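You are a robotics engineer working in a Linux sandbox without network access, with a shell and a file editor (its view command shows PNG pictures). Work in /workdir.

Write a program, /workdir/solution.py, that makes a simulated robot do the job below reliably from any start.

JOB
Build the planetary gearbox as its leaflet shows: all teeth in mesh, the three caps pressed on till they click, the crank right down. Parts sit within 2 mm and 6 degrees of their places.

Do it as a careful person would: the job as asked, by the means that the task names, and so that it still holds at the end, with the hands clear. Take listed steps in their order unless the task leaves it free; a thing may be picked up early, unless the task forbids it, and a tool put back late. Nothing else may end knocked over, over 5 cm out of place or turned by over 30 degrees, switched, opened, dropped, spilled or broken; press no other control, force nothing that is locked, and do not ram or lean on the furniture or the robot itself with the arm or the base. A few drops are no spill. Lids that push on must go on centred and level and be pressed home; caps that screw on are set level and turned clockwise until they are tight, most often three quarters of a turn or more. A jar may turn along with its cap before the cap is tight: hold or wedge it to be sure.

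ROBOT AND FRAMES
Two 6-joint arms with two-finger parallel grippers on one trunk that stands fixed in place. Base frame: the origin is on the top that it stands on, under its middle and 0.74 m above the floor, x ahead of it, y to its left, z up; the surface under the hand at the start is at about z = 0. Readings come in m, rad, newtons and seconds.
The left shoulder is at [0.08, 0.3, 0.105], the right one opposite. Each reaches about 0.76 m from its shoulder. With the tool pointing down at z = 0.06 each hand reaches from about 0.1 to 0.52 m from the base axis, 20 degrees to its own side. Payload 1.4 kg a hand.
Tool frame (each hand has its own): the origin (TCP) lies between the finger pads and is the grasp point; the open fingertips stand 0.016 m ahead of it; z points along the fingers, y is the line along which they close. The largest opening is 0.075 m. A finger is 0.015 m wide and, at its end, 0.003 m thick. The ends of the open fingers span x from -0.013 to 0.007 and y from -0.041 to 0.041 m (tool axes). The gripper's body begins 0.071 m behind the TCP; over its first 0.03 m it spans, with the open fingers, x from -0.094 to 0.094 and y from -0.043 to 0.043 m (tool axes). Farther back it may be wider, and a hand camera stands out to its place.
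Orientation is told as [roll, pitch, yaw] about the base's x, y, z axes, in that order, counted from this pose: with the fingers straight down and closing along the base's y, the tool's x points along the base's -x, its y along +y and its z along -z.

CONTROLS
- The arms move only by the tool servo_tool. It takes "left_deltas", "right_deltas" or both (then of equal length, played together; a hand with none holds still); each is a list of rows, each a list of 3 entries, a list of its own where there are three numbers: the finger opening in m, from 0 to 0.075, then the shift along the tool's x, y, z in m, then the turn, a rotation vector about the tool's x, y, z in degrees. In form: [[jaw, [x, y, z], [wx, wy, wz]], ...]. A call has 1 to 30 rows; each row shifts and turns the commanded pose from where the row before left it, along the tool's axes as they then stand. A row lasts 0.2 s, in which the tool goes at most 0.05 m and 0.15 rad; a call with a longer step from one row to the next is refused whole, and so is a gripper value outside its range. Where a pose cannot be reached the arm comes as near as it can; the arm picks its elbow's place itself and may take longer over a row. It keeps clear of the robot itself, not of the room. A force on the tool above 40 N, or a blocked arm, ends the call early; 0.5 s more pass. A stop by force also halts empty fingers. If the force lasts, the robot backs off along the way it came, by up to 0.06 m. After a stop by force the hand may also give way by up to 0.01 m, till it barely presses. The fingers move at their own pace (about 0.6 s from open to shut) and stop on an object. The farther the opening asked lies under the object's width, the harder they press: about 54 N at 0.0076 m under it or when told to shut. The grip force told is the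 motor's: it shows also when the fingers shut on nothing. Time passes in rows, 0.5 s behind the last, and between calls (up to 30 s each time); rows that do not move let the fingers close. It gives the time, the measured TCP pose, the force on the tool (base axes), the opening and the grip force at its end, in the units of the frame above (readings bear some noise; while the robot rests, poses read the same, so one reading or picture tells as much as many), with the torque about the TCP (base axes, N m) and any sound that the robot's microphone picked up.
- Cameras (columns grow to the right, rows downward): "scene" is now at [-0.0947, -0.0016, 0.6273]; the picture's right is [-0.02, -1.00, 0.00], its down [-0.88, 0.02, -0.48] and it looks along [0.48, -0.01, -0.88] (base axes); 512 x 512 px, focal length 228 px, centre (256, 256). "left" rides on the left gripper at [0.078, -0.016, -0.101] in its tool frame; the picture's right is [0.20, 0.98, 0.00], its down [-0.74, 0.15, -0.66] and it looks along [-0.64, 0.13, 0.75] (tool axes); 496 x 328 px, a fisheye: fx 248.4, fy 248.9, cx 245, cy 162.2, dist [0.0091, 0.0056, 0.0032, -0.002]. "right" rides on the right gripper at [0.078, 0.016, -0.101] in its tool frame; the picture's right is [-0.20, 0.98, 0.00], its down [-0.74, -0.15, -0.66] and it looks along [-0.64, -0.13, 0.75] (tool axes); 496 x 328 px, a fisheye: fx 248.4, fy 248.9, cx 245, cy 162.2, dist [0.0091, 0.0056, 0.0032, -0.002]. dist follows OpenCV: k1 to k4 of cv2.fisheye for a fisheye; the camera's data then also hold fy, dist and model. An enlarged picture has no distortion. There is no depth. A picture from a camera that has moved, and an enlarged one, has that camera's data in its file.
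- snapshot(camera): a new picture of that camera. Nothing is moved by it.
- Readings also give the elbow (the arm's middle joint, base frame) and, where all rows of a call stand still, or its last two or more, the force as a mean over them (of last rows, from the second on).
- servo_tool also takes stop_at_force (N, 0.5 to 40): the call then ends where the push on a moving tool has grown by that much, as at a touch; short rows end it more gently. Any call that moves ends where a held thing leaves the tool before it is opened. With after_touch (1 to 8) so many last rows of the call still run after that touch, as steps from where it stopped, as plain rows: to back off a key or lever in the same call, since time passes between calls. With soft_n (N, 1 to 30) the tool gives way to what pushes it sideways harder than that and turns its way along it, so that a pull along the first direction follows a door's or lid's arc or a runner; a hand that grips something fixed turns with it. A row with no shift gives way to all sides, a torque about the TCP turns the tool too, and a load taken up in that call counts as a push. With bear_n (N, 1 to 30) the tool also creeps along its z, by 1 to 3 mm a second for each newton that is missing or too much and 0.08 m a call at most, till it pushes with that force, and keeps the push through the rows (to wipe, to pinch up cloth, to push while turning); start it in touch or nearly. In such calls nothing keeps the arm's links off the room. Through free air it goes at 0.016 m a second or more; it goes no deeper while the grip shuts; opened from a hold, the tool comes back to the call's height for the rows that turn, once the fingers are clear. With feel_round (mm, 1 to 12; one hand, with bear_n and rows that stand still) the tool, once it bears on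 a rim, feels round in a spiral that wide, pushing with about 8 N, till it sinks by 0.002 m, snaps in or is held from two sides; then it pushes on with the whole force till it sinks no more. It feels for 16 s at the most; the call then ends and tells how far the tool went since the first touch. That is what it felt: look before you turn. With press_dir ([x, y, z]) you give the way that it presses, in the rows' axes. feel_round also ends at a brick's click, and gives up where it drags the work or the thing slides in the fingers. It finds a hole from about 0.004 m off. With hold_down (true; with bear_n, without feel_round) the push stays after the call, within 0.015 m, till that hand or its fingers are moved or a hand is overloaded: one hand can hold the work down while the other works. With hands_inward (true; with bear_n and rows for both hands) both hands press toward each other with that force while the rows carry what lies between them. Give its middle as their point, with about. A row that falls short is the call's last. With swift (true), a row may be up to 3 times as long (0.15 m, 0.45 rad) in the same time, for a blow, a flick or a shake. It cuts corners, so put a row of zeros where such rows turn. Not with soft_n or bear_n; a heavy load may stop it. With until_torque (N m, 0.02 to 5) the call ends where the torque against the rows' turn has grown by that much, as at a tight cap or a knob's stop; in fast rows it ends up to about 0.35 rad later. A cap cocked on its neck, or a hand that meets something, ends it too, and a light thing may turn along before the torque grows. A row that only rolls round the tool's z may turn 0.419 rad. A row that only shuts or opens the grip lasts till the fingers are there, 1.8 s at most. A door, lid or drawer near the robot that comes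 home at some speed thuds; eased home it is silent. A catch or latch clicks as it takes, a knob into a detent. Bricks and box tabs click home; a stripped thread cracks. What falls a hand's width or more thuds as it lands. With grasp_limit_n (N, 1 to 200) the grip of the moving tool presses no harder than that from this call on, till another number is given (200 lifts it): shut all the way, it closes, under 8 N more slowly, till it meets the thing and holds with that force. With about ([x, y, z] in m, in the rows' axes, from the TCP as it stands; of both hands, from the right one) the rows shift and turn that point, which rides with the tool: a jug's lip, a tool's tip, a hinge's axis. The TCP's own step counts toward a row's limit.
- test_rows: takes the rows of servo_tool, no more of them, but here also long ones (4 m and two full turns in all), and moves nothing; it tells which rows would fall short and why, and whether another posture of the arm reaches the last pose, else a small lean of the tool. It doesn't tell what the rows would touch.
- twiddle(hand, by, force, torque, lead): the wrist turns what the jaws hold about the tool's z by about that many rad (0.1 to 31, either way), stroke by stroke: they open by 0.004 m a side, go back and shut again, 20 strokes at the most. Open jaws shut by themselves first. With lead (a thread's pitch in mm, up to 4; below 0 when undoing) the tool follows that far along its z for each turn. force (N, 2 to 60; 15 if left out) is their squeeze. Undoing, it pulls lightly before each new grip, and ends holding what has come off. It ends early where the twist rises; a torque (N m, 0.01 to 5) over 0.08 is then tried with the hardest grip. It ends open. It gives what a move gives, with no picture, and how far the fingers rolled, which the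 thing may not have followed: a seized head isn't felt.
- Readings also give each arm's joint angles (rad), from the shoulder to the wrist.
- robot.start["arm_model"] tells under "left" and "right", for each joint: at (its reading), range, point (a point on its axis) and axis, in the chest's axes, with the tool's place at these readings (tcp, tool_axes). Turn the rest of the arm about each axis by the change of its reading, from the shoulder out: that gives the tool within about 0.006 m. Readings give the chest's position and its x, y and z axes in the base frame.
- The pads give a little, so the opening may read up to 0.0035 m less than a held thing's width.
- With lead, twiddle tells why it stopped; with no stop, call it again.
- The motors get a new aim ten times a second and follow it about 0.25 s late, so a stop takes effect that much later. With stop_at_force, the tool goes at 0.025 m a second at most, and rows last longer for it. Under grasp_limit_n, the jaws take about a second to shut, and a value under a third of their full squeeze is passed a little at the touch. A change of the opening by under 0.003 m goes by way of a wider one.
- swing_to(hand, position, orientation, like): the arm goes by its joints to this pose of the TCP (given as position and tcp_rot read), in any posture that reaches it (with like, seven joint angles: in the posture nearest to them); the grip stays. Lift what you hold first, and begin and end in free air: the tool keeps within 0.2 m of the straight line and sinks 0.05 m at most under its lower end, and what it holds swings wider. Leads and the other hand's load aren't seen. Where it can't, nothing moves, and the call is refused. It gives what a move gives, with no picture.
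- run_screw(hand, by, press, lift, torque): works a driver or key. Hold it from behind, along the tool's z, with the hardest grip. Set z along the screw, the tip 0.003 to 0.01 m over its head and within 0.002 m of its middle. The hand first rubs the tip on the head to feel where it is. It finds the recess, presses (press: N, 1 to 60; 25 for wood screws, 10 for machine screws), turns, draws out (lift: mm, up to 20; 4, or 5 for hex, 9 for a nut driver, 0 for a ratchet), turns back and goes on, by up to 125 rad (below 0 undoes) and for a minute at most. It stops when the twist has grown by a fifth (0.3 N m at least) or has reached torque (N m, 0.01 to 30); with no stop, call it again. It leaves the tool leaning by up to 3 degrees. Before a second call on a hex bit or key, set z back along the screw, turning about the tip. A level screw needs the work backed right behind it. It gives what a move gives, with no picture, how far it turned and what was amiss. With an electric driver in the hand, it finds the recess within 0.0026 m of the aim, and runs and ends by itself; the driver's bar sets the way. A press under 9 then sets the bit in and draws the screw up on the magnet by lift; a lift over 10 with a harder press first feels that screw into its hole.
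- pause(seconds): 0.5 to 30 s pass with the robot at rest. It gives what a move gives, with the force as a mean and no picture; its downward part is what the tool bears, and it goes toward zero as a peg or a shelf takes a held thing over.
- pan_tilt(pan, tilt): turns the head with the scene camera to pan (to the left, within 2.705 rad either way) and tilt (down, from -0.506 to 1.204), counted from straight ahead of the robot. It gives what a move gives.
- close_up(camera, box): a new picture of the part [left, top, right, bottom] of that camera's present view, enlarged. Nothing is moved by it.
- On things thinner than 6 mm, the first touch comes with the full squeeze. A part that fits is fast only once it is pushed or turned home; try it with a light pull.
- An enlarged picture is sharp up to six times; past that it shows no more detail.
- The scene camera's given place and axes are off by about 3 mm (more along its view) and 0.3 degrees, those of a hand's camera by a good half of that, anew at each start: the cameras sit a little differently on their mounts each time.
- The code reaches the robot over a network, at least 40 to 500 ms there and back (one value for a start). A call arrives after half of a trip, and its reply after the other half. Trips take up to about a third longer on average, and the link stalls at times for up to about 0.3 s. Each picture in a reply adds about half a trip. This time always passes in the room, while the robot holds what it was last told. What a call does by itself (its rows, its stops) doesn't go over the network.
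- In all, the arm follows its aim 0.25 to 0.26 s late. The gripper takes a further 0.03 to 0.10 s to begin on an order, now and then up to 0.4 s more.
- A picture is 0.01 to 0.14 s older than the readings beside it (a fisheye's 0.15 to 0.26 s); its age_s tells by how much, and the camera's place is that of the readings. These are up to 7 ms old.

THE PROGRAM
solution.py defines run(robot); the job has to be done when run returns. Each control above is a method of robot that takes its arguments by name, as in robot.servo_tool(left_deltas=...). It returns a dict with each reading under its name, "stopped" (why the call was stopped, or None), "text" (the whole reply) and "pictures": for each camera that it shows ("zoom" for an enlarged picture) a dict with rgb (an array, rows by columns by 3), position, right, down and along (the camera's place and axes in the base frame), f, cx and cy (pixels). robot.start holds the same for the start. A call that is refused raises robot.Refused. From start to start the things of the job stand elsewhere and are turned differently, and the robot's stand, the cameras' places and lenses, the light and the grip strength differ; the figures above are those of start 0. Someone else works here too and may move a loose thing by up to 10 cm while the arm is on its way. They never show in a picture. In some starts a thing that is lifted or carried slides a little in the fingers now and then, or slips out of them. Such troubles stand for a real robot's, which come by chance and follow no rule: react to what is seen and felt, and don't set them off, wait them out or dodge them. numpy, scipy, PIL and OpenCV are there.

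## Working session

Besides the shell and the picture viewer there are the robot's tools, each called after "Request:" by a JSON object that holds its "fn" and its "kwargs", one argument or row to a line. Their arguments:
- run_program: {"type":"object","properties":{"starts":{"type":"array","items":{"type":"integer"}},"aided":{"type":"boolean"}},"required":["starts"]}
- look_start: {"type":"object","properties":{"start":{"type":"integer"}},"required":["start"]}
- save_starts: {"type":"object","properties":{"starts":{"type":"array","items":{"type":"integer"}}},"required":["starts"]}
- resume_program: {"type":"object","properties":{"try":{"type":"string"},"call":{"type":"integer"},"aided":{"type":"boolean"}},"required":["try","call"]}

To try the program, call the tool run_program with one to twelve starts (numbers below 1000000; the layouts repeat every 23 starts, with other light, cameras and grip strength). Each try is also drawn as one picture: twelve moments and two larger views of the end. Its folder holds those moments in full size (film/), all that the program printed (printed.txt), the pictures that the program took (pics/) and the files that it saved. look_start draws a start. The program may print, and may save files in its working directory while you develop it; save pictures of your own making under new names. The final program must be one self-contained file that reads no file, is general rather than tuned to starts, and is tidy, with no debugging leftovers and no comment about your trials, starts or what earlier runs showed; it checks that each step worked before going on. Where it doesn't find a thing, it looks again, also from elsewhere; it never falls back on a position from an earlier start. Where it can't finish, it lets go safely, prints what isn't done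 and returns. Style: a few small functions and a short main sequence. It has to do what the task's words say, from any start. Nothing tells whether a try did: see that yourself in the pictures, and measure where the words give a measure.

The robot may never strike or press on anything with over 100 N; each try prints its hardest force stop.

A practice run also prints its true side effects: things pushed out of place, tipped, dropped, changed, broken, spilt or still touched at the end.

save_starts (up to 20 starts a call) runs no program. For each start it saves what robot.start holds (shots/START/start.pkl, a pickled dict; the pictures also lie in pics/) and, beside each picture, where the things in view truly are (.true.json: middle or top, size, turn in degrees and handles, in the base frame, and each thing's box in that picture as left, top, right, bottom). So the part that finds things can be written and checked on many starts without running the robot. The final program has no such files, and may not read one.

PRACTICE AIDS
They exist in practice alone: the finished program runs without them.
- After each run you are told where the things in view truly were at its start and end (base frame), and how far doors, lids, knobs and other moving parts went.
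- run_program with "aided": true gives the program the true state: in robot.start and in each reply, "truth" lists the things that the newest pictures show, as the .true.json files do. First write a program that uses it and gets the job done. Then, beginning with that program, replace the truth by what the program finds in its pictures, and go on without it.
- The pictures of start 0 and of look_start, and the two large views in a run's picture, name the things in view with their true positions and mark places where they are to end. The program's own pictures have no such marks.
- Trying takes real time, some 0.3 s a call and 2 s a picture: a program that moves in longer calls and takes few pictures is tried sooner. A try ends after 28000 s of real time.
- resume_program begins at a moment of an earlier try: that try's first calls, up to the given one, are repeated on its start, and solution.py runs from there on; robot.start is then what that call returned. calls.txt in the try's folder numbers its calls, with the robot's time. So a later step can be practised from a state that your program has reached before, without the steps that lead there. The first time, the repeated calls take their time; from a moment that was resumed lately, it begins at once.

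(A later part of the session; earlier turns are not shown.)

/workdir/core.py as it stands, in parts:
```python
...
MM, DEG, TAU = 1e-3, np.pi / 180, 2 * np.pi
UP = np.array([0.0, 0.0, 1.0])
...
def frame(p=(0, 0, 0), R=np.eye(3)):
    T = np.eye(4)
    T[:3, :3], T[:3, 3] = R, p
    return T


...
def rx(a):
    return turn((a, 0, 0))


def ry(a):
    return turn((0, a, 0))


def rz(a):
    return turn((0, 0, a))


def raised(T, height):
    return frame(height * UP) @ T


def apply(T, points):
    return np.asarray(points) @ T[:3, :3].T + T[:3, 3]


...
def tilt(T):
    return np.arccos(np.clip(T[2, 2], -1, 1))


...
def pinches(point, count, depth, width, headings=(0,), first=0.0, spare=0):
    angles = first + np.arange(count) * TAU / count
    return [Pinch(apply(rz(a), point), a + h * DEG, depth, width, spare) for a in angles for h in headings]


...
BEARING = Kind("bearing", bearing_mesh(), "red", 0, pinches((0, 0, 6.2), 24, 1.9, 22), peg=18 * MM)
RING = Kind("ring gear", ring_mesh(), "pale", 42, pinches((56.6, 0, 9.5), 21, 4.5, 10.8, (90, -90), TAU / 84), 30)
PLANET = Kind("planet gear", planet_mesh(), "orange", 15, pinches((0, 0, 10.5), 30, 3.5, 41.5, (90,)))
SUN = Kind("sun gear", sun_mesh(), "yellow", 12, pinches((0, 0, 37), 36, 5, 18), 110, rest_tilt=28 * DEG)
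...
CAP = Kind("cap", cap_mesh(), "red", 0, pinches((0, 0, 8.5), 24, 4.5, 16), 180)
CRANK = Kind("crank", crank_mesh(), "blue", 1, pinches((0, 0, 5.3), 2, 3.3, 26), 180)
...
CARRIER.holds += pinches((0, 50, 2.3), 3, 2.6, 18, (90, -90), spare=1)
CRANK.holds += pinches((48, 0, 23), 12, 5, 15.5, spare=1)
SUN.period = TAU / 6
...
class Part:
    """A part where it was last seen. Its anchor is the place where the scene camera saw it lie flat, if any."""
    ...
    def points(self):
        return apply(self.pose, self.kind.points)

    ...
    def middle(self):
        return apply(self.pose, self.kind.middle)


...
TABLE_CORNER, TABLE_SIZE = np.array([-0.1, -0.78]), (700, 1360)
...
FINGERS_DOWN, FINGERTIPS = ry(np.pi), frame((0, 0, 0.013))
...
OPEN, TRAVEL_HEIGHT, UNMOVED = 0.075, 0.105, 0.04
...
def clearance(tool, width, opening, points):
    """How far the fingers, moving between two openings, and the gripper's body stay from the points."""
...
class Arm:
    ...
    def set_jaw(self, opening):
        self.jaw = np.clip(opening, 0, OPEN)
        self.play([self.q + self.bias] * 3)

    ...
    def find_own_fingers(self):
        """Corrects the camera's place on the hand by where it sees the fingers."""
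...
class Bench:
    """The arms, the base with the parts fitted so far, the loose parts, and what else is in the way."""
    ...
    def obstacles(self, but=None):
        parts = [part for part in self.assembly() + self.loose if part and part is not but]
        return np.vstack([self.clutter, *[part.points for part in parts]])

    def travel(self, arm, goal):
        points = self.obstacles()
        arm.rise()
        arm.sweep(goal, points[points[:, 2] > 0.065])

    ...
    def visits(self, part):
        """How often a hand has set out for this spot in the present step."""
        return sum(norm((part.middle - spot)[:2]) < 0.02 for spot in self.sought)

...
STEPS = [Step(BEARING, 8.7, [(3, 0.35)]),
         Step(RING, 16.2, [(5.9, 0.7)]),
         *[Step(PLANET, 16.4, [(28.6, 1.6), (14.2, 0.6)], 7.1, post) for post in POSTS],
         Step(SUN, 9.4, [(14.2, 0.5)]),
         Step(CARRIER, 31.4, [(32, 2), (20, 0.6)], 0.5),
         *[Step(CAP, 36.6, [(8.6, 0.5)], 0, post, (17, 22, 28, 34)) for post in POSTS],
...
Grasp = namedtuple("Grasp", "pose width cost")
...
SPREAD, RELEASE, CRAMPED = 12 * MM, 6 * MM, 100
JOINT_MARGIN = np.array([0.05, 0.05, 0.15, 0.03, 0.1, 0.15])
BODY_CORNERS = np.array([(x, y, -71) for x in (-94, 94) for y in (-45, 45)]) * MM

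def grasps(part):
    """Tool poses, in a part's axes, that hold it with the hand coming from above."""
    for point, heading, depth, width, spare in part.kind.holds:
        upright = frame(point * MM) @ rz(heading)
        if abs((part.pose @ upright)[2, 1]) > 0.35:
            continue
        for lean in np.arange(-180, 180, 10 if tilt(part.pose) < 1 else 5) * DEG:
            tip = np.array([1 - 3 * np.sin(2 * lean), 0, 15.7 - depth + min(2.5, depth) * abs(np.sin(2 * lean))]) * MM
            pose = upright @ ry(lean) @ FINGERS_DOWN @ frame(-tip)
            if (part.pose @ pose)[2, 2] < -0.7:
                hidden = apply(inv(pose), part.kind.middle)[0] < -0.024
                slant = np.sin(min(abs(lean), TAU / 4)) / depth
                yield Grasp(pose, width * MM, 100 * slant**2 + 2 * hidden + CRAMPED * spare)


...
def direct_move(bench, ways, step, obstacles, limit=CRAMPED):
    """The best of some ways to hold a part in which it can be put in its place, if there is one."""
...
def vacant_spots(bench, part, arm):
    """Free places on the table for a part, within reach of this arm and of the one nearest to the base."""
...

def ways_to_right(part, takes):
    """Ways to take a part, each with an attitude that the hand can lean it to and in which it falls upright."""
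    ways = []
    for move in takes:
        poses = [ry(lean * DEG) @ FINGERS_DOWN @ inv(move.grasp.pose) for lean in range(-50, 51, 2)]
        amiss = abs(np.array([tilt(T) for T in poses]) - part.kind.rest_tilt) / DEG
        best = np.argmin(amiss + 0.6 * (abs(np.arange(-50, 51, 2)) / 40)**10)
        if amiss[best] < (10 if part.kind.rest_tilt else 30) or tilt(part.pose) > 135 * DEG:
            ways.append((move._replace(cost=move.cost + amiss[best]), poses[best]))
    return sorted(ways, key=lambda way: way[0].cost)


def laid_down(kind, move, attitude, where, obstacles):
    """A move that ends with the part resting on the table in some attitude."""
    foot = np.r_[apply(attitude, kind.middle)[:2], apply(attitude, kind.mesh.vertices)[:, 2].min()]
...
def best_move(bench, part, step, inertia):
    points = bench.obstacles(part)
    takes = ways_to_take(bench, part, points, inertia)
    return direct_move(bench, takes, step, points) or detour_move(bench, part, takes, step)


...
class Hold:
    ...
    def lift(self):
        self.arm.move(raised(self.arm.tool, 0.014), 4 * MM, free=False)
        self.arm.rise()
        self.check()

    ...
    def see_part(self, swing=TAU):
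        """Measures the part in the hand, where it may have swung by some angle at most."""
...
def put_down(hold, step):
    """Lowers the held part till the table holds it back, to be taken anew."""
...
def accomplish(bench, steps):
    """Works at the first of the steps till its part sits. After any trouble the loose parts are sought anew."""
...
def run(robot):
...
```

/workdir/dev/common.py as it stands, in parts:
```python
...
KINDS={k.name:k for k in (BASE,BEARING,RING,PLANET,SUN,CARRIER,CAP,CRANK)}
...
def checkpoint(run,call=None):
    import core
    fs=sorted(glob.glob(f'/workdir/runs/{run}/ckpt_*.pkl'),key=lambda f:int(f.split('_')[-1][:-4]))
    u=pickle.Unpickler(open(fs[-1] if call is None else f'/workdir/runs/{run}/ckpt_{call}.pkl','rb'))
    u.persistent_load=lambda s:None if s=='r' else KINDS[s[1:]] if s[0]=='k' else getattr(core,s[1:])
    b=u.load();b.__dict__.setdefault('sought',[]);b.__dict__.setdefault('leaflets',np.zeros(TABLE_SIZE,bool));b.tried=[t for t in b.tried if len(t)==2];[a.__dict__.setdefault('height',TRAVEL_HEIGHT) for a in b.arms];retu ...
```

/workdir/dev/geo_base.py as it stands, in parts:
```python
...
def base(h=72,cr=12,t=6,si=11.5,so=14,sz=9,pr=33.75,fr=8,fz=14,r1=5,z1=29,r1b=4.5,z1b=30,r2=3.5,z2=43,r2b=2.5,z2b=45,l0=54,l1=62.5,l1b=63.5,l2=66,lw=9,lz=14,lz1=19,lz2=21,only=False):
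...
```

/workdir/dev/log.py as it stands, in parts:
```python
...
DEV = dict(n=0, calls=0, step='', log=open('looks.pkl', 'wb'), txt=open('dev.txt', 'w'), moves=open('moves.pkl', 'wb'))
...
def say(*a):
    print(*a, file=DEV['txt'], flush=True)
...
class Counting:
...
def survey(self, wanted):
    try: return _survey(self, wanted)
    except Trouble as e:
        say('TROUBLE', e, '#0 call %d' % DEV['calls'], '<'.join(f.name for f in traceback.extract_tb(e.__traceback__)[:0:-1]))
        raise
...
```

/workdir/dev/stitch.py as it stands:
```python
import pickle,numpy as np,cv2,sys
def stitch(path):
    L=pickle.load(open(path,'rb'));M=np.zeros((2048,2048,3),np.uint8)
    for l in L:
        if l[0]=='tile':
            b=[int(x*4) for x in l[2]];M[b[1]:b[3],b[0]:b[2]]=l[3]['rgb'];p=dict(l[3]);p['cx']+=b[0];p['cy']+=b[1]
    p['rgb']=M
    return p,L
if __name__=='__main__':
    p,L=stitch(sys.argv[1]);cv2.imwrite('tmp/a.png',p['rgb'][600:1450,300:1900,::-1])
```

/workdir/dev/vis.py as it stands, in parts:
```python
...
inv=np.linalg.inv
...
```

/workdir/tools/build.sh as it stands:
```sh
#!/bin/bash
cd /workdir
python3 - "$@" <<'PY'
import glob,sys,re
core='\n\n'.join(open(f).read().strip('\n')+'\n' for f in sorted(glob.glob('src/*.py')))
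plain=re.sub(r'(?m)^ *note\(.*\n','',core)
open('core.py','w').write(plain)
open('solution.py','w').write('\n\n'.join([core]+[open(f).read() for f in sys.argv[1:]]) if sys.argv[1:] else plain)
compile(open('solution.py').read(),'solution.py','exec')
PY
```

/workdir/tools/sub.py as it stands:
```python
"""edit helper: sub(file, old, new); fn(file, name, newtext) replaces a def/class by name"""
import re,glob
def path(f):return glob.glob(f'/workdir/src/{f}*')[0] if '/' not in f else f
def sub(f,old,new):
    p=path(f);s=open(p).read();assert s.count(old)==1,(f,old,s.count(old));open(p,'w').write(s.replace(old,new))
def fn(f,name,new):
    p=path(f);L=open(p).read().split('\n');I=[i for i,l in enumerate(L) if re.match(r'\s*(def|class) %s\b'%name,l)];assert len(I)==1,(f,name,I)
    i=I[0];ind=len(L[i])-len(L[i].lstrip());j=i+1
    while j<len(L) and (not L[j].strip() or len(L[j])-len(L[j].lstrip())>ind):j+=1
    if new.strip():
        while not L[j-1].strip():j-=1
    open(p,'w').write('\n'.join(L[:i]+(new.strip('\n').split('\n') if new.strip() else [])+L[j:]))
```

View /workdir/tmp/a.png

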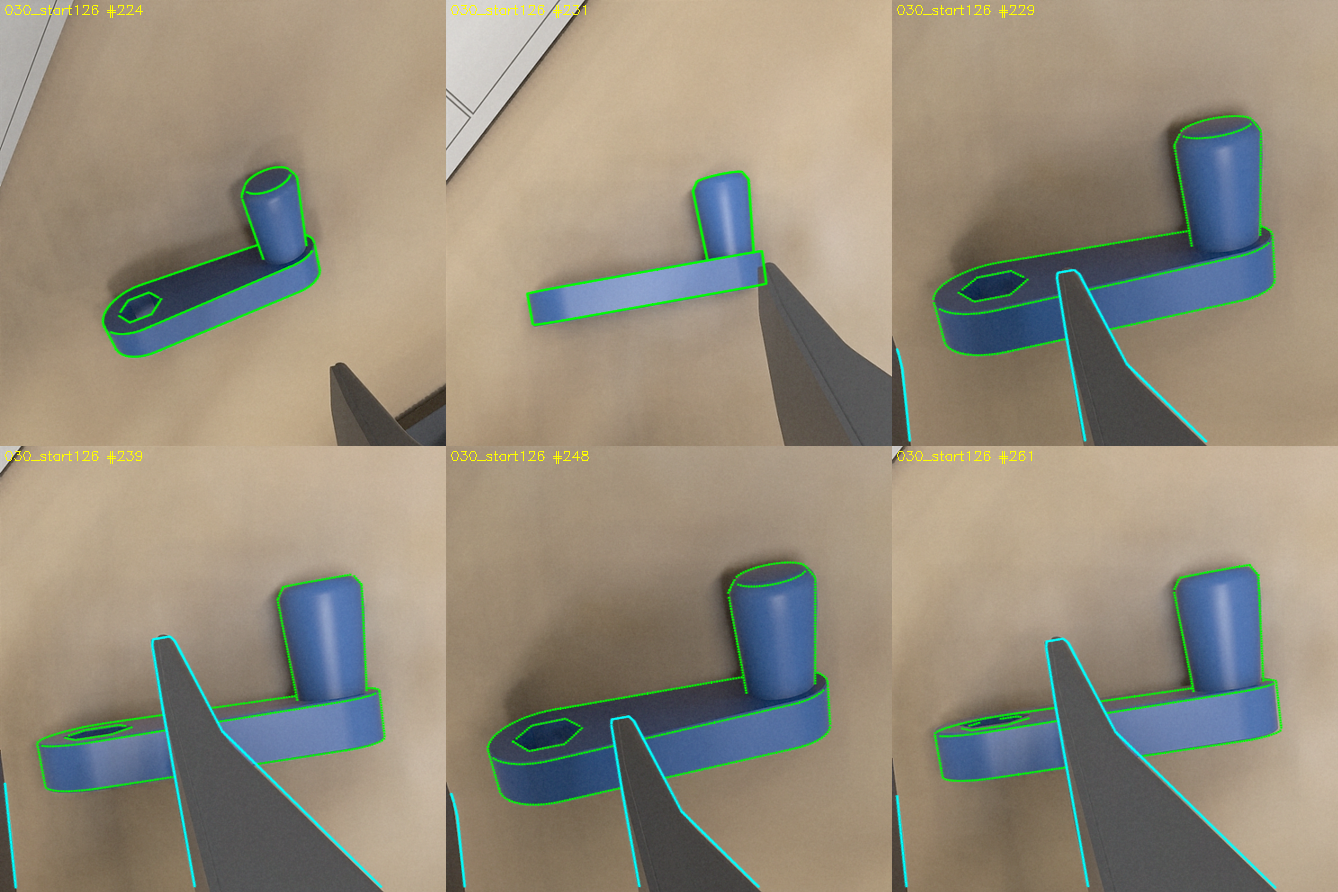

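```bash
cd /workdir && export OMP_NUM_THREADS=1 OPENBLAS_NUM_THREADS=1 && python3 - <<'E'
import sys;sys.path.insert(0,'tools')
from sub import *
sub('25','pinches((48, 0, 23), 12, 5, 15.5, spare=1)','pinches((48, 0, 23), 1, 5, 15.5, range(0, 360, 30), spare=1)')
E
tools/build.sh; cat > dev/t43.py <<'E'
from common import *
from multiprocessing import Pool
cv2.setNumThreads(1)
ATT={'crank side':(CRANK,10,ry(4.8*DEG)@rx(92*DEG)),'crank side2':(CRANK,10,ry(4.8*DEG)@rx(-92*DEG)),'crank back':(CRANK,10,rx(np.pi)@ry(23*DEG)),
 'cap side':(CAP,7,rx(np.pi/2)),'cap back':(CAP,7,rx(np.pi)),'planet edge':(PLANET,2,rx(np.pi/2)),'bearing edge':(BEARING,0,rx(np.pi/2)),'sun side':(SUN,5,rx(108*DEG))}
def job(run):
    b=checkpoint(run);b.hold=None;b.tried=[];rng=np.random.default_rng(int(run.split('t')[-1]));out=[];full=b.fitted
    for name,(kind,k,R) in ATT.items():
        if sys.argv[1:] and not name.startswith(tuple(sys.argv[1:])):continue
        b.fitted=full[:k]
        for n in range(2):
            while True:
                p=b.base.middle[:2]+rng.uniform(-.2,.2,2)
                if .14<p[0]<.46 and norm(p-b.base.middle[:2])>.13 and b.vacant[tuple(((p-TABLE_CORNER)/MM).astype(int))]>.05:break
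            part=Part(kind,frame((*p,0))@rz(rng.random()*TAU)@R@frame(-kind.middle));part.pose=raised(part.pose,-part.points[:,2].min());b.loose=[part]
            t=time.time()
            try:
                m=best_move(b,part,STEPS[k],1);s='%.0f>t%.0f'%(m.cost,tilt(m.goal)/DEG)
            except Trouble as e:s='NONE(%d,%d,%s)'%(*p*1e3,run[-3:])
            out.append((name,s))
    return out
R=sum(Pool(2).map(job,['030_start%d'%k for k in (116,117,120,121,126,138,147,123)]),[])
for k in ATT:print(k,*[s for n,s in R if n==k])
E
time timeout 570 python3 dev/t43.py
```

```text
crank side 119>t10 133>t25 215>t5 119>t10 229>t20 123>t15 122>t10 119>t10 215>t5 215>t5 231>t20 139>t30 119>t10 119>t10 133>t25 105>t92
crank side2 119>t10 123>t15 105>t92 132>t20 119>t10 231>t20 105>t92 143>t30 128>t20 215>t5 240>t30 215>t5 373>t30 215>t5 119>t10 224>t10
crank back NONE(368,103,116) NONE(172,193,116) NONE(358,-458,117) 128>t115 NONE(308,180,120) 139>t125 NONE(303,-405,121) NONE(181,-43,121) NONE(308,-322,126) NONE(417,-210,126) 128>t115 NONE(383,-196,138) NONE(235,-223,147) NONE(342,-145,147) 128>t115 NONE(328,-357,123)
cap side 17>t0 NONE(203,-130,116) NONE(391,-198,117) 17>t0 9>t0 NONE(273,-98,120) 9>t0 17>t0 NONE(182,-58,126) NONE(162,-20,126) 11>t0 10>t0 17>t0 31>t0 NONE(183,-84,123) NONE(207,-111,123)
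cap back NONE(347,218,116) NONE(211,208,116) NONE(412,-143,117) NONE(406,-197,117) NONE(319,0,120) NONE(295,-54,120) NONE(226,-109,121) NONE(172,-286,121) NONE(212,-22,126) NONE(401,-170,126) NONE(435,-41,138) NONE(317,113,138) NONE(264,-37,147) NONE(289,5,147) NONE(191,-124,123) NONE(220,-424,123)
planet edge 10>t0 10>t0 17>t0 10>t0 11>t0 14>t0 NONE(425,-413,121) NONE(420,-329,121) 10>t0 NONE(408,-91,126) 11>t0 10>t0 10>t0 NONE(330,-248,147) NONE(429,-184,123) 10>t0
bearing edge NONE(269,-165,116) NONE(160,-137,116) NONE(446,-411,117) NONE(397,-105,117) NONE(325,-96,120) NONE(312,124,120) NONE(398,-400,121) NONE(381,-354,121) NONE(170,-71,126) NONE(213,-25,126) NONE(177,54,138) NONE(433,-76,138) NONE(236,52,147) NONE(311,-2,147) NONE(217,-94,123) NONE(223,-71,123)
sun side 36>t35 13>t30 12>t30 7>t28 7>t29 7>t28 7>t28 13>t30 7>t28 5>t108 7>t28 7>t28 7>t28 17>t35 7>t28 12>t30
real	0m49.577s
user	1m34.128s
sys	0m0.873s
```

```bash
cd /workdir && export OMP_NUM_THREADS=1 OPENBLAS_NUM_THREADS=1 && rm -rf tmp/src_030 && cp -r src tmp/src_030 && python3 - <<'E'
import sys;sys.path.insert(0,'tools')
from sub import *
fn('70','ways_to_right','''
def ways_to_right(part, takes):
    """Ways to take a part, each with an attitude that the hand can lean it to without meeting the table, and from
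    which it falls upright or, if it is upside down, at least onto its side."""
    ways, tools = [], np.array([ry(lean) @ FINGERS_DOWN for lean in LEANS])
    for move in takes:
        poses = tools @ inv(move.grasp.pose)
        room = (tools[:, 2, :3] @ BODY_CORNERS.T).min(1) - [apply(T, part.kind.points[::10])[:, 2].min() for T in poses]
        amiss = abs(np.array([tilt(T) for T in poses]) - part.kind.rest_tilt) / DEG
        best = np.argmin(amiss + 0.6 * (LEANS / (40 * DEG))**10 + CRAMPED * (room < 0.01))
        if amiss[best] < (10 if part.kind.rest_tilt else 35) or tilt(part.pose) > 135 * DEG:
            ways.append((move._replace(cost=move.cost + amiss[best]), poses[best]))
    return sorted(ways, key=lambda way: way[0].cost)
''')
sub('70','BODY_CORNERS = ','LEANS = np.arange(-50, 51, 2) * DEG\nBODY_CORNERS = ')
E
tools/build.sh; time timeout 570 python3 dev/t43.py
```

```text
crank side 116>t7 134>t27 116>t7 116>t7 134>t27 124>t17 116>t7 116>t7 116>t7 116>t7 132>t22 141>t32 116>t7 116>t7 134>t27 105>t92
crank side2 116>t7 124>t17 105>t92 132>t22 116>t7 132>t22 105>t92 137>t27 129>t22 116>t7 141>t32 116>t7 274>t32 116>t7 116>t7 125>t12
crank back 89>t73 108>t93 90>t73 128>t115 90>t73 89>t73 92>t78 104>t88 113>t98 101>t88 89>t73 89>t73 92>t78 89>t73 128>t115 96>t83
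cap side 17>t0 38>t28 42>t33 17>t0 9>t0 38>t28 9>t0 17>t0 39>t28 35>t23 11>t0 10>t0 17>t0 31>t0 30>t18 36>t23
cap back 112>t100 112>t100 112>t100 112>t100 111>t100 112>t100 112>t100 112>t100 112>t100 112>t100 112>t100 112>t100 112>t100 112>t100 112>t100 112>t100
planet edge 10>t0 10>t0 17>t0 10>t0 11>t0 14>t0 42>t29 29>t16 10>t0 26>t11 11>t0 10>t0 10>t0 32>t21 49>t34 10>t0
bearing edge 30>t8 30>t8 31>t8 30>t8 30>t8 30>t8 60>t28 58>t28 30>t8 36>t13 30>t8 39>t13 30>t8 30>t8 30>t8 30>t8
sun side 36>t35 13>t30 12>t30 7>t28 7>t29 7>t28 7>t28 13>t30 7>t28 5>t108 7>t28 7>t28 7>t28 17>t35 7>t28 12>t30
real	1m56.958s
user	3m39.096s
sys	0m2.738s
```

```bash
cd /workdir && export OMP_NUM_THREADS=1 OPENBLAS_NUM_THREADS=1 && python3 - <<'E'
import sys;sys.path.insert(0,'tools')
from sub import *
sub('70','''            continue
        for lean in np.arange(-180''','''            continue
        beside = part.kind.points[abs(apply(inv(upright), part.kind.points)[:, 1]) > (width / 2 + 2) * MM]
        for lean in np.arange(-180''')
sub('70','''                yield Grasp(pose, width * MM, 100 * slant**2 + 2 * hidden + CRAMPED * spare)''','''                fouled = np.clip(-clearance(pose, width * MM, width * MM + SPREAD, beside)[0] / MM, 0, 3)
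                yield Grasp(pose, width * MM, 100 * slant**2 + 2 * hidden + 10 * fouled + CRAMPED * spare)''')
E
tools/build.sh; cat > dev/t44.py <<'E'
from common import *
import collections
for name,kind,R in [(k.name,k,frame()) for k in KINDS.values()][1:]+[('crank side',CRANK,rx(np.pi/2)),('sun side',SUN,rx(108*DEG)),('sun lean',SUN,rx(28*DEG)),('crank back',CRANK,rx(np.pi)@ry(23*DEG))]:
    o=collections.defaultdict(set)
    for g in grasps(Part(kind,R)):
        P=kind.points[abs(apply(inv(g.pose),kind.points)[:,1])>g.width/2+.002];c=clearance(g.pose,g.width,g.width+SPREAD,P)[0]
        if c<0:o[round(g.width*1e3)].add((round(180-tilt(g.pose)/DEG),round(c*1e3)))
    print(name,{k:sorted(v)[::max(1,len(v)//8)] for k,v in o.items()})
E
python3 dev/t44.py
cat > dev/topple.py <<'E'
class Done(Exception): pass
RNG = [None]
def deliver(hold, step):
    hold.lift()
    if hold.tries:
        hold.tries -= 1
        hold.see_part()
        if direct_move(hold.bench, hold.ways(), step, hold.bench.obstacles(), np.inf):
            arm, rng = hold.arm, RNG[0]
            say('READY lean %.0f' % (180 - tilt(hold.in_hand) / DEG), 'call', DEV['calls'])
            spots = vacant_spots(hold.bench, hold.part, arm); p = spots[rng.integers(len(spots))] - arm.foot[:2]
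            a, r = np.arctan2(p[1], p[0]), np.clip(norm(p), 0.3, 0.36)
            T = frame(arm.foot) @ rz(a) @ frame((r, 0, 0.135)) @ FINGERS_DOWN
            hold.bench.travel(arm, T)
            pitch = rng.uniform(55, 95) * DEG
            U = frame(arm.foot) @ rz(a) @ frame((r + .03, 0, 0.135)) @ ry(-pitch) @ rz(rng.uniform(-1.2, 1.2) * (step.kind is CRANK)) @ FINGERS_DOWN
            arm.move(U); arm.set_jaw(OPEN); hold.bench.hold = None; arm.move(T)
            raise Done
    put_down(hold, step)
    return False
def nearest(self, kind):
    return max([p for p in self.loose if p.kind is kind], key=lambda p: tilt(p.pose) - self.visits(p) // 3 * 4, default=None)
Bench.nearest = nearest
ATTEMPTS = 6
def run(robot):
    robot = Counting(robot)
    try:
        bench = Bench(robot)
        for arm in bench.arms: arm.find_own_fingers()
        bench.survey([s.kind for s in STEPS])
        seed = int(abs(robot.start['left_position'][0]) * 1e6); RNG[0] = np.random.default_rng(seed)
        bench.fitted = [Part(k, raised(bench.base.pose, -0.1)) for k in (RING, SUN)]
        order = [10, 7, 10, 7, 2, 10, 7, 0]; n = int(RNG[0].integers(8))
        while DEV['calls'] < 650:
            step = STEPS[order[n % 8]]; n += 1
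            bench.loose = [p for p in bench.loose if p.kind is not step.kind]
            try:
                accomplish(bench, [step] + [s for s in STEPS if s is not step]); say('GAVE UP')
                if bench.hold: break
            except Done: pass
    except Exception: say(traceback.format_exc()[-900:])
    say('END call', DEV['calls'], 'cpu%.0f' % time.process_time())
def print(*a, **k):
    if k: __builtins__['print'](*a, **k) if isinstance(__builtins__, dict) else __builtins__.print(*a, **k)
E
tools/build.sh dev/log.py dev/topple.py
```

```text
bearing {}
ring gear {11: [(30, -1), (30, 0), (40, -3), (40, -2)]}
planet gear {26: [(0, -4), (10, -4), (10, -3), (10, 0), (20, -5), (20, -4), (20, -2), (20, -1), (30, -5), (30, -4), (30, -1), (40, -6), (40, -5), (40, -1), (40, 0)], 10: [(0, -5), (0, -1), (10, -4), (10, -1), (20, -5), (20, -2), (20, 0), (30, -3), (30, -1), (40, -5), (40, -1)]}
sun gear {}
carrier {18: [(40, -2), (40, -1)]}
cap {}
crank {}
crank side {16: [(85, -1), (90, -3), (95, -5), (100, -5), (105, -6), (110, -6), (115, -6), (120, -6), (120, -1), (125, -6), (125, -3), (130, -6), (130, -5), (135, -6)]}
sun side {18: [(90, -2), (95, -1), (105, -4), (115, -5), (130, -6), (135, -6), (140, -6), (145, -5), (150, -5)]}
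sun lean {}
crank back {16: [(120, -3), (135, -6), (140, -1), (145, -1), (155, -6), (160, -5), (165, -6), (170, -6), (175, -4)]}
```

Request:
{"fn": "run_program", "kwargs": {
  "starts": [0,1,2,5,6,9,10,11],
  "aided": true
}}

```text
start 0: the program ran to its end; ended at 1280 s after 656 calls; force stops 0; side effects: none; picture: runs/031_start0/film.png
truly, at the start (base frame, m): gearbox base middle [0.24, -0.063, 0.023], turned -105.0 degrees; red-sealed bearing middle [0.294, -0.247, 0.022], turned -79.0 degrees; ring gear middle [0.422, 0.123, 0.007], turned -81.0 degrees; planet gear middle [0.205, 0.071, 0.007], turned -161.0 degrees; planet gear middle [0.224, 0.162, 0.007], turned -74.0 degrees; planet gear middle [0.097, 0.141, 0.007], turned 34.0 degrees; sun gear middle [0.237, -0.236, 0.025], turned -102.0 degrees; three-armed carrier middle [0.43, -0.252, 0.022], turned -71.0 degrees; crank middle [0.431, -0.133, 0.017], turned 154.0 degrees; post cap middle [0.357, -0.024, 0.007], turned -100.0 degrees; post cap middle [0.472, 0.022, 0.007], turned 52.0 degrees; post cap middle [0.41, -0.001, 0.007], turned -124.0 degrees; thumb nut middle [0.33, 0.325, 0.015], turned -90.0 degrees; gearbox parts board middle [0.377, -0.265, 0.012], turned -79.0 degrees; thumb nut middle [0.33, 0.385, 0.015], turned -90.0 degrees; reject tray middle [0.22, 0.335, 0.013], turned -90.0 degrees
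truly, at the end (base frame, m):

start 1: the program ran to its end; ended at 1686 s after 689 calls; force stops 0; side effects: none; picture: runs/031_start1/film.png
truly, at the start (base frame, m): gearbox base middle [0.163, 0.026, 0.023], turned -141.0 degrees; red-sealed bearing middle [0.241, -0.19, 0.022], turned -70.0 degrees; ring gear middle [0.389, 0.295, 0.007], turned 170.0 degrees; planet gear middle [0.306, 0.146, 0.007], turned -101.0 degrees; planet gear middle [0.135, 0.204, 0.007], turned -135.0 degrees; planet gear middle [0.25, 0.326, 0.007], turned 32.0 degrees; sun gear middle [0.153, -0.187, 0.027], turned 149.0 degrees; three-armed carrier middle [0.377, -0.176, 0.022], turned -62.0 degrees; crank middle [0.313, 0.032, 0.017], turned -44.0 degrees; post cap middle [0.442, 0.165, 0.007], turned -170.0 degrees; post cap middle [0.457, -0.016, 0.007], turned 87.0 degrees; post cap middle [0.413, -0.043, 0.007], turned -125.0 degrees; gearbox parts board middle [0.326, -0.196, 0.012], turned -70.0 degrees; thumb nut middle [0.33, 0.425, 0.015], turned -90.0 degrees; thumb nut middle [0.33, 0.485, 0.015], turned -90.0 degrees; reject tray middle [0.22, 0.435, 0.013], turned -90.0 degrees
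truly, at the end (base frame, m): gearbox base middle [0.163, 0.026, 0.023], turned -141.0 degrees; red-sealed bearing middle [0.302, -0.02, 0.004], turned -89.0 degrees; ring gear middle [0.389, 0.295, 0.007], turned 170.0 degrees; planet gear middle [0.509, 0.134, 0.007], turned 113.0 degrees; planet gear middle [0.135, 0.204, 0.007], turned -135.0 degrees; planet gear middle [0.25, 0.326, 0.007], turned 32.0 degrees; sun gear middle [0.118, -0.209, 0.025], turned 143.0 degrees; three-armed carrier middle [0.375, -0.177, 0.022], turned -62.0 degrees; crank middle [0.429, 0.083, 0.008], turned 43.0 degrees; post cap middle [0.232, 0.073, 0.008], turned -139.0 degrees; post cap middle [0.457, -0.016, 0.007], turned 87.0 degrees; post cap middle [0.368, 0.068, 0.007], turned -165.0 degrees; black-sealed bearing middle [0.005, -0.517, 0.022], turned -90.0 degrees; black-sealed bearing middle [0.005, -0.453, 0.022], turned -90.0 degrees; gearbox leaflet middle [0.627, 0.108, 0.133], turned -90.0 degrees; roller parts board middle [0.11, -0.485, 0.012], turned -90.0 degrees

start 2: the program ran to its end; ended at 1293 s after 650 calls; force stops 0; side effects: none; picture: runs/031_start2/film.png
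truly, at the start (base frame, m): gearbox base middle [0.26, -0.273, 0.023], turned -59.0 degrees; red-sealed bearing middle [0.227, -0.426, 0.022], turned -90.0 degrees; ring gear middle [0.384, -0.021, 0.007], turned -67.0 degrees; planet gear middle [0.185, -0.133, 0.007], turned -76.0 degrees; planet gear middle [0.238, -0.028, 0.007], turned -71.0 degrees; planet gear middle [0.127, -0.003, 0.007], turned 4.0 degrees; sun gear middle [0.282, -0.568, 0.027], turned 57.0 degrees; three-armed carrier middle [0.36, -0.458, 0.022], turned -82.0 degrees; crank middle [0.397, -0.303, 0.017], turned 95.0 degrees; post cap middle [0.443, -0.197, 0.007], turned 124.0 degrees; post cap middle [0.405, -0.211, 0.007], turned 63.0 degrees; post cap middle [0.357, -0.141, 0.007], turned 148.0 degrees; slatted cowl middle [0.36, 0.285, 0.01], turned -90.0 degrees; cooling fan middle [0.345, 0.385, 0.005], turned -90.0 degrees; printhead leaflet middle [0.559, 0.31, 0.133], turned -90.0 degrees; thumb nut middle [0.33, 0.185, 0.015], turned -90.0 degrees
truly, at the end (base frame, m): gearbox base middle [0.26, -0.273, 0.023], turned -59.0 degrees; red-sealed bearing middle [0.445, -0.133, 0.004], turned -111.0 degrees; ring gear middle [0.385, -0.03, 0.007], turned -66.0 degrees; planet gear middle [0.185, -0.133, 0.007], turned -76.0 degrees; planet gear middle [0.358, 0.108, 0.007], turned -11.0 degrees; planet gear middle [0.127, -0.003, 0.007], turned 4.0 degrees; sun gear middle [0.282, -0.568, 0.027], turned 57.0 degrees; crank middle [0.402, -0.187, 0.011], turned -109.0 degrees; post cap middle [0.391, -0.112, 0.008], turned 134.0 degrees; post cap middle [0.421, -0.221, 0.007], turned 62.0 degrees; post cap middle [0.269, -0.153, 0.008], turned 136.0 degrees; new hotend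 middle [0.232, 0.508, 0.024], turned -90.0 degrees; burnt hotend middle [0.232, 0.452, 0.024], turned -90.0 degrees; hotend rest middle [0.225, 0.48, 0.012], turned -90.0 degrees; hotend clamp middle [0.34, 0.47, 0.007], turned -90.0 degrees; cooling fan middle [0.345, 0.385, 0.005], turned -90.0 degrees

start 5: the program ran to its end; ended at 1423 s after 702 calls; force stops 0; side effects: none; picture: runs/031_start5/film.png
truly, at the start (base frame, m): gearbox base middle [0.189, 0.026, 0.023], turned -51.0 degrees; red-sealed bearing middle [0.241, -0.147, 0.022], turned -91.0 degrees; ring gear middle [0.373, 0.242, 0.007], turned -75.0 degrees; planet gear middle [0.18, 0.174, 0.007], turned -80.0 degrees; planet gear middle [0.255, 0.192, 0.007], turned -80.0 degrees; planet gear middle [0.201, 0.284, 0.007], turned 105.0 degrees; sun gear middle [0.133, -0.161, 0.027], turned -15.0 degrees; three-armed carrier middle [0.373, -0.181, 0.022], turned -83.0 degrees; crank middle [0.345, 0.069, 0.017], turned -119.0 degrees; post cap middle [0.358, 0.139, 0.007], turned -144.0 degrees; post cap middle [0.41, 0.086, 0.007], turned 108.0 degrees; post cap middle [0.382, -0.061, 0.007], turned -110.0 degrees; thumb nut middle [0.33, 0.425, 0.015], turned -90.0 degrees; gearbox parts board middle [0.318, -0.182, 0.012], turned -91.0 degrees; thumb nut middle [0.33, 0.485, 0.015], turned -90.0 degrees; reject tray middle [0.22, 0.435, 0.013], turned -90.0 degrees
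truly, at the end (base frame, m): gearbox base middle [0.189, 0.026, 0.023], turned -51.0 degrees; red-sealed bearing middle [0.375, -0.006, 0.004], turned -77.0 degrees; ring gear middle [0.373, 0.242, 0.007], turned -75.0 degrees; planet gear middle [0.237, 0.099, 0.013], turned 163.0 degrees; planet gear middle [0.255, 0.192, 0.007], turned -81.0 degrees; planet gear middle [0.201, 0.284, 0.007], turned 105.0 degrees; sun gear middle [0.133, -0.161, 0.027], turned -15.0 degrees; three-armed carrier middle [0.373, -0.181, 0.022], turned -83.0 degrees; crank middle [0.511, 0.394, 0.013], turned -119.0 degrees; post cap middle [0.332, 0.143, 0.007], turned 179.0 degrees; post cap middle [0.41, 0.083, 0.007], turned 107.0 degrees; post cap middle [0.334, 0.078, 0.007], turned -150.0 degrees; thumb nut middle [0.33, 0.485, 0.015], turned -90.0 degrees; slatted cowl middle [0.36, 0.585, 0.01], turned -90.0 degrees; reject tray middle [0.22, 0.435, 0.013], turned -90.0 degrees; thumb nut middle [0.33, 0.425, 0.015], turned -90.0 degrees

start 6: the program ran to its end; ended at 1324 s after 692 calls; force stops 0; side effects: none; picture: runs/031_start6/film.png
truly, at the start (base frame, m): gearbox base middle [0.303, -0.224, 0.023], turned -84.0 degrees; red-sealed bearing middle [0.231, -0.427, 0.022], turned -85.0 degrees; ring gear middle [0.384, -0.032, 0.007], turned -84.0 degrees; planet gear middle [0.169, -0.211, 0.007], turned 107.0 degrees; planet gear middle [0.213, -0.056, 0.007], turned -18.0 degrees; planet gear middle [0.101, -0.091, 0.007], turned 9.0 degrees; sun gear middle [0.155, -0.485, 0.027], turned -27.0 degrees; three-armed carrier middle [0.366, -0.447, 0.022], turned -77.0 degrees; crank middle [0.471, -0.374, 0.017], turned -84.0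 degrees; post cap middle [0.456, -0.125, 0.007], turned 172.0 degrees; post cap middle [0.423, -0.208, 0.007], turned 68.0 degrees; post cap middle [0.415, -0.157, 0.007], turned -86.0 degrees; slatted cowl middle [0.36, 0.285, 0.01], turned -90.0 degrees; cooling fan middle [0.345, 0.385, 0.005], turned -90.0 degrees; printhead leaflet middle [0.559, 0.31, 0.133], turned -90.0 degrees; thumb nut middle [0.33, 0.185, 0.015], turned -90.0 degrees
truly, at the end (base frame, m): gearbox base middle [0.303, -0.224, 0.023], turned -84.0 degrees; red-sealed bearing middle [0.322, -0.697, 0.004], turned 127.0 degrees; ring gear middle [0.384, -0.032, 0.007], turned -84.0 degrees; planet gear middle [0.169, -0.211, 0.007], turned 107.0 degrees; planet gear middle [0.209, -0.06, 0.007], turned -13.0 degrees; planet gear middle [0.193, 0.049, 0.007], turned 14.0 degrees; sun gear middle [0.155, -0.485, 0.027], turned -27.0 degrees; three-armed carrier middle [0.366, -0.447, 0.022], turned -77.0 degrees; crank middle [0.239, -0.666, 0.017], turned 172.0 degrees; new hotend middle [0.232, 0.508, 0.024], turned -90.0 degrees; hotend rest middle [0.225, 0.48, 0.012], turned -90.0 degrees; burnt hotend middle [0.232, 0.452, 0.024], turned -90.0 degrees; hotend clamp middle [0.34, 0.47, 0.007], turned -90.0 degrees; reel roller middle [0.172, -0.75, 0.03], turned -90.0 degrees; gearbox parts board middle [0.312, -0.454, 0.012], turned -85.0 degrees; cooling fan middle [0.345, 0.385, 0.005], turned -90.0 degrees

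start 9: the program ran to its end; ended at 1602 s after 799 calls; force stops 0; side effects: none; picture: runs/031_start9/film.png
truly, at the start (base frame, m): gearbox base middle [0.146, -0.124, 0.023], turned -78.0 degrees; red-sealed bearing middle [0.166, -0.265, 0.022], turned -97.0 degrees; ring gear middle [0.33, 0.091, 0.007], turned -106.0 degrees; planet gear middle [0.19, 0.052, 0.007], turned -108.0 degrees; planet gear middle [0.21, 0.131, 0.007], turned -161.0 degrees; planet gear middle [0.022, 0.099, 0.007], turned 67.0 degrees; sun gear middle [0.24, -0.425, 0.027], turned -116.0 degrees; three-armed carrier middle [0.294, -0.312, 0.022], turned -89.0 degrees; crank middle [0.319, -0.176, 0.017], turned 177.0 degrees; post cap middle [0.262, -0.133, 0.007], turned -103.0 degrees; post cap middle [0.208, -0.013, 0.007], turned -103.0 degrees; post cap middle [0.375, -0.028, 0.007], turned -112.0 degrees; thumb nut middle [0.28, 0.275, 0.015], turned -90.0 degrees; thumb nut middle [0.28, 0.335, 0.015], turned -90.0 degrees; gearbox parts board middle [0.24, -0.308, 0.012], turned -97.0 degrees; slatted cowl middle [0.31, 0.435, 0.01], turned -90.0 degrees
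truly, at the end (base frame, m): gearbox base middle [0.147, -0.12, 0.023], turned -74.0 degrees; red-sealed bearing middle [0.351, -0.518, 0.004], turned -100.0 degrees; ring gear middle [0.33, 0.091, 0.007], turned -106.0 degrees; planet gear middle [0.19, 0.052, 0.007], turned -108.0 degrees; planet gear middle [0.21, 0.131, 0.007], turned -161.0 degrees; planet gear middle [0.022, 0.099, 0.007], turned 67.0 degrees; sun gear middle [0.25, -0.427, 0.025], turned -138.0 degrees; three-armed carrier middle [0.294, -0.312, 0.022], turned -89.0 degrees; crank middle [0.254, -0.467, 0.008], turned -6.0 degrees; post cap middle [0.262, -0.133, 0.007], turned -103.0 degrees; post cap middle [0.308, -0.084, 0.007], turned 145.0 degrees; post cap middle [0.375, -0.028, 0.007], turned -112.0 degrees; hotend clamp middle [0.29, 0.62, 0.007], turned -90.0 degrees; cooling fan middle [0.295, 0.535, 0.005], turned -90.0 degrees; slatted cowl middle [0.31, 0.435, 0.01], turned -90.0 degrees; gearbox parts board middle [0.24, -0.308, 0.012], turned -97.0 degrees

start 10: the program ran to its end; ended at 1525 s after 653 calls; force stops 0; side effects: none; picture: runs/031_start10/film.png
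truly, at the start (base frame, m): gearbox base middle [0.232, 0.044, 0.023], turned -34.0 degrees; red-sealed bearing middle [0.224, -0.18, 0.022], turned -86.0 degrees; ring gear middle [0.357, 0.237, 0.007], turned -85.0 degrees; planet gear middle [0.166, 0.195, 0.007], turned 168.0 degrees; planet gear middle [0.23, 0.287, 0.007], turned -85.0 degrees; planet gear middle [0.365, 0.34, 0.007], turned 89.0 degrees; sun gear middle [0.256, -0.356, 0.014], turned 30.0 degrees; three-armed carrier middle [0.359, -0.204, 0.022], turned -78.0 degrees; crank middle [0.411, -0.055, 0.017], turned 38.0 degrees; post cap middle [0.464, 0.027, 0.007], turned 124.0 degrees; post cap middle [0.367, 0.023, 0.007], turned 151.0 degrees; post cap middle [0.39, 0.104, 0.007], turned -112.0 degrees; gearbox parts board middle [0.304, -0.209, 0.012], turned -86.0 degrees; thumb nut middle [0.33, 0.425, 0.015], turned -90.0 degrees; thumb nut middle [0.33, 0.485, 0.015], turned -90.0 degrees; reject tray middle [0.22, 0.435, 0.013], turned -90.0 degrees
truly, at the end (base frame, m): gearbox base middle [0.232, 0.044, 0.023], turned -34.0 degrees; red-sealed bearing middle [0.384, 0.011, 0.004], turned -9.0 degrees; ring gear middle [0.357, 0.237, 0.007], turned -85.0 degrees; planet gear middle [0.166, 0.195, 0.007], turned 168.0 degrees; planet gear middle [0.321, 0.101, 0.021], turned -125.0 degrees; planet gear middle [0.365, 0.34, 0.007], turned 89.0 degrees; sun gear middle [0.256, -0.356, 0.014], turned 30.0 degrees; three-armed carrier middle [0.359, -0.204, 0.022], turned -78.0 degrees; crank middle [0.495, -0.063, 0.011], turned -112.0 degrees; post cap middle [0.474, -0.002, 0.007], turned 176.0 degrees; post cap middle [0.367, 0.023, 0.007], turned 151.0 degrees; post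 cap middle [0.274, 0.152, 0.007], turned -82.0 degrees; reel roller middle [0.172, -0.45, 0.03], turned -90.0 degrees; black-sealed bearing middle [0.06, -0.453, 0.022], turned -90.0 degrees; roller parts board middle [0.11, -0.485, 0.012], turned -90.0 degrees; black-sealed bearing middle [0.005, -0.453, 0.022], turned -90.0 degrees

start 11: the program ran to its end; ended at 1371 s after 684 calls; force stops 0; side effects: none; picture: runs/031_start11/film.png
truly, at the start (base frame, m): gearbox base middle [0.264, -0.193, 0.023], turned -99.0 degrees; red-sealed bearing middle [0.227, -0.326, 0.022], turned -90.0 degrees; ring gear middle [0.409, 0.042, 0.007], turned -166.0 degrees; planet gear middle [0.105, -0.155, 0.007], turned -75.0 degrees; planet gear middle [0.174, -0.029, 0.007], turned 127.0 degrees; planet gear middle [0.271, 0.077, 0.007], turned 17.0 degrees; sun gear middle [0.348, -0.455, 0.027], turned 61.0 degrees; three-armed carrier middle [0.36, -0.358, 0.022], turned -82.0 degrees; crank middle [0.408, -0.233, 0.017], turned -48.0 degrees; post cap middle [0.374, -0.141, 0.007], turned 72.0 degrees; post cap middle [0.479, -0.101, 0.007], turned 77.0 degrees; post cap middle [0.434, -0.165, 0.007], turned 28.0 degrees; thumb nut middle [0.33, 0.285, 0.015], turned -90.0 degrees; thumb nut middle [0.33, 0.225, 0.015], turned -90.0 degrees; slatted cowl middle [0.36, 0.385, 0.01], turned -90.0 degrees; gearbox parts board middle [0.305, -0.36, 0.012], turned -90.0 degrees
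truly, at the end (base frame, m): gearbox base middle [0.264, -0.193, 0.023], turned -99.0 degrees; red-sealed bearing middle [0.292, 0.012, 0.004], turned -79.0 degrees; ring gear middle [0.41, 0.044, 0.007], turned -164.0 degrees; planet gear middle [0.154, 0.047, 0.007], turned 9.0 degrees; planet gear middle [0.174, -0.029, 0.007], turned 127.0 degrees; planet gear middle [0.271, 0.077, 0.007], turned 17.0 degrees; sun gear middle [0.348, -0.455, 0.027], turned 61.0 degrees; three-armed carrier middle [0.36, -0.358, 0.022], turned -82.0 degrees; crank middle [0.253, -0.624, 0.018], turned -11.0 degrees; post cap middle [0.25, -0.14, 0.016], turned 79.0 degrees; burnt hotend middle [0.232, 0.552, 0.024], turned -90.0 degrees; hotend rest middle [0.225, 0.58, 0.012], turned -90.0 degrees; hotend clamp middle [0.34, 0.57, 0.007], turned -90.0 degrees; cooling fan middle [0.345, 0.485, 0.005], turned -90.0 degrees; reel roller middle [0.172, -0.65, 0.03], turned -92.0 degrees; reel roller middle [0.172, -0.72, 0.03], turned -90.0 degrees
```

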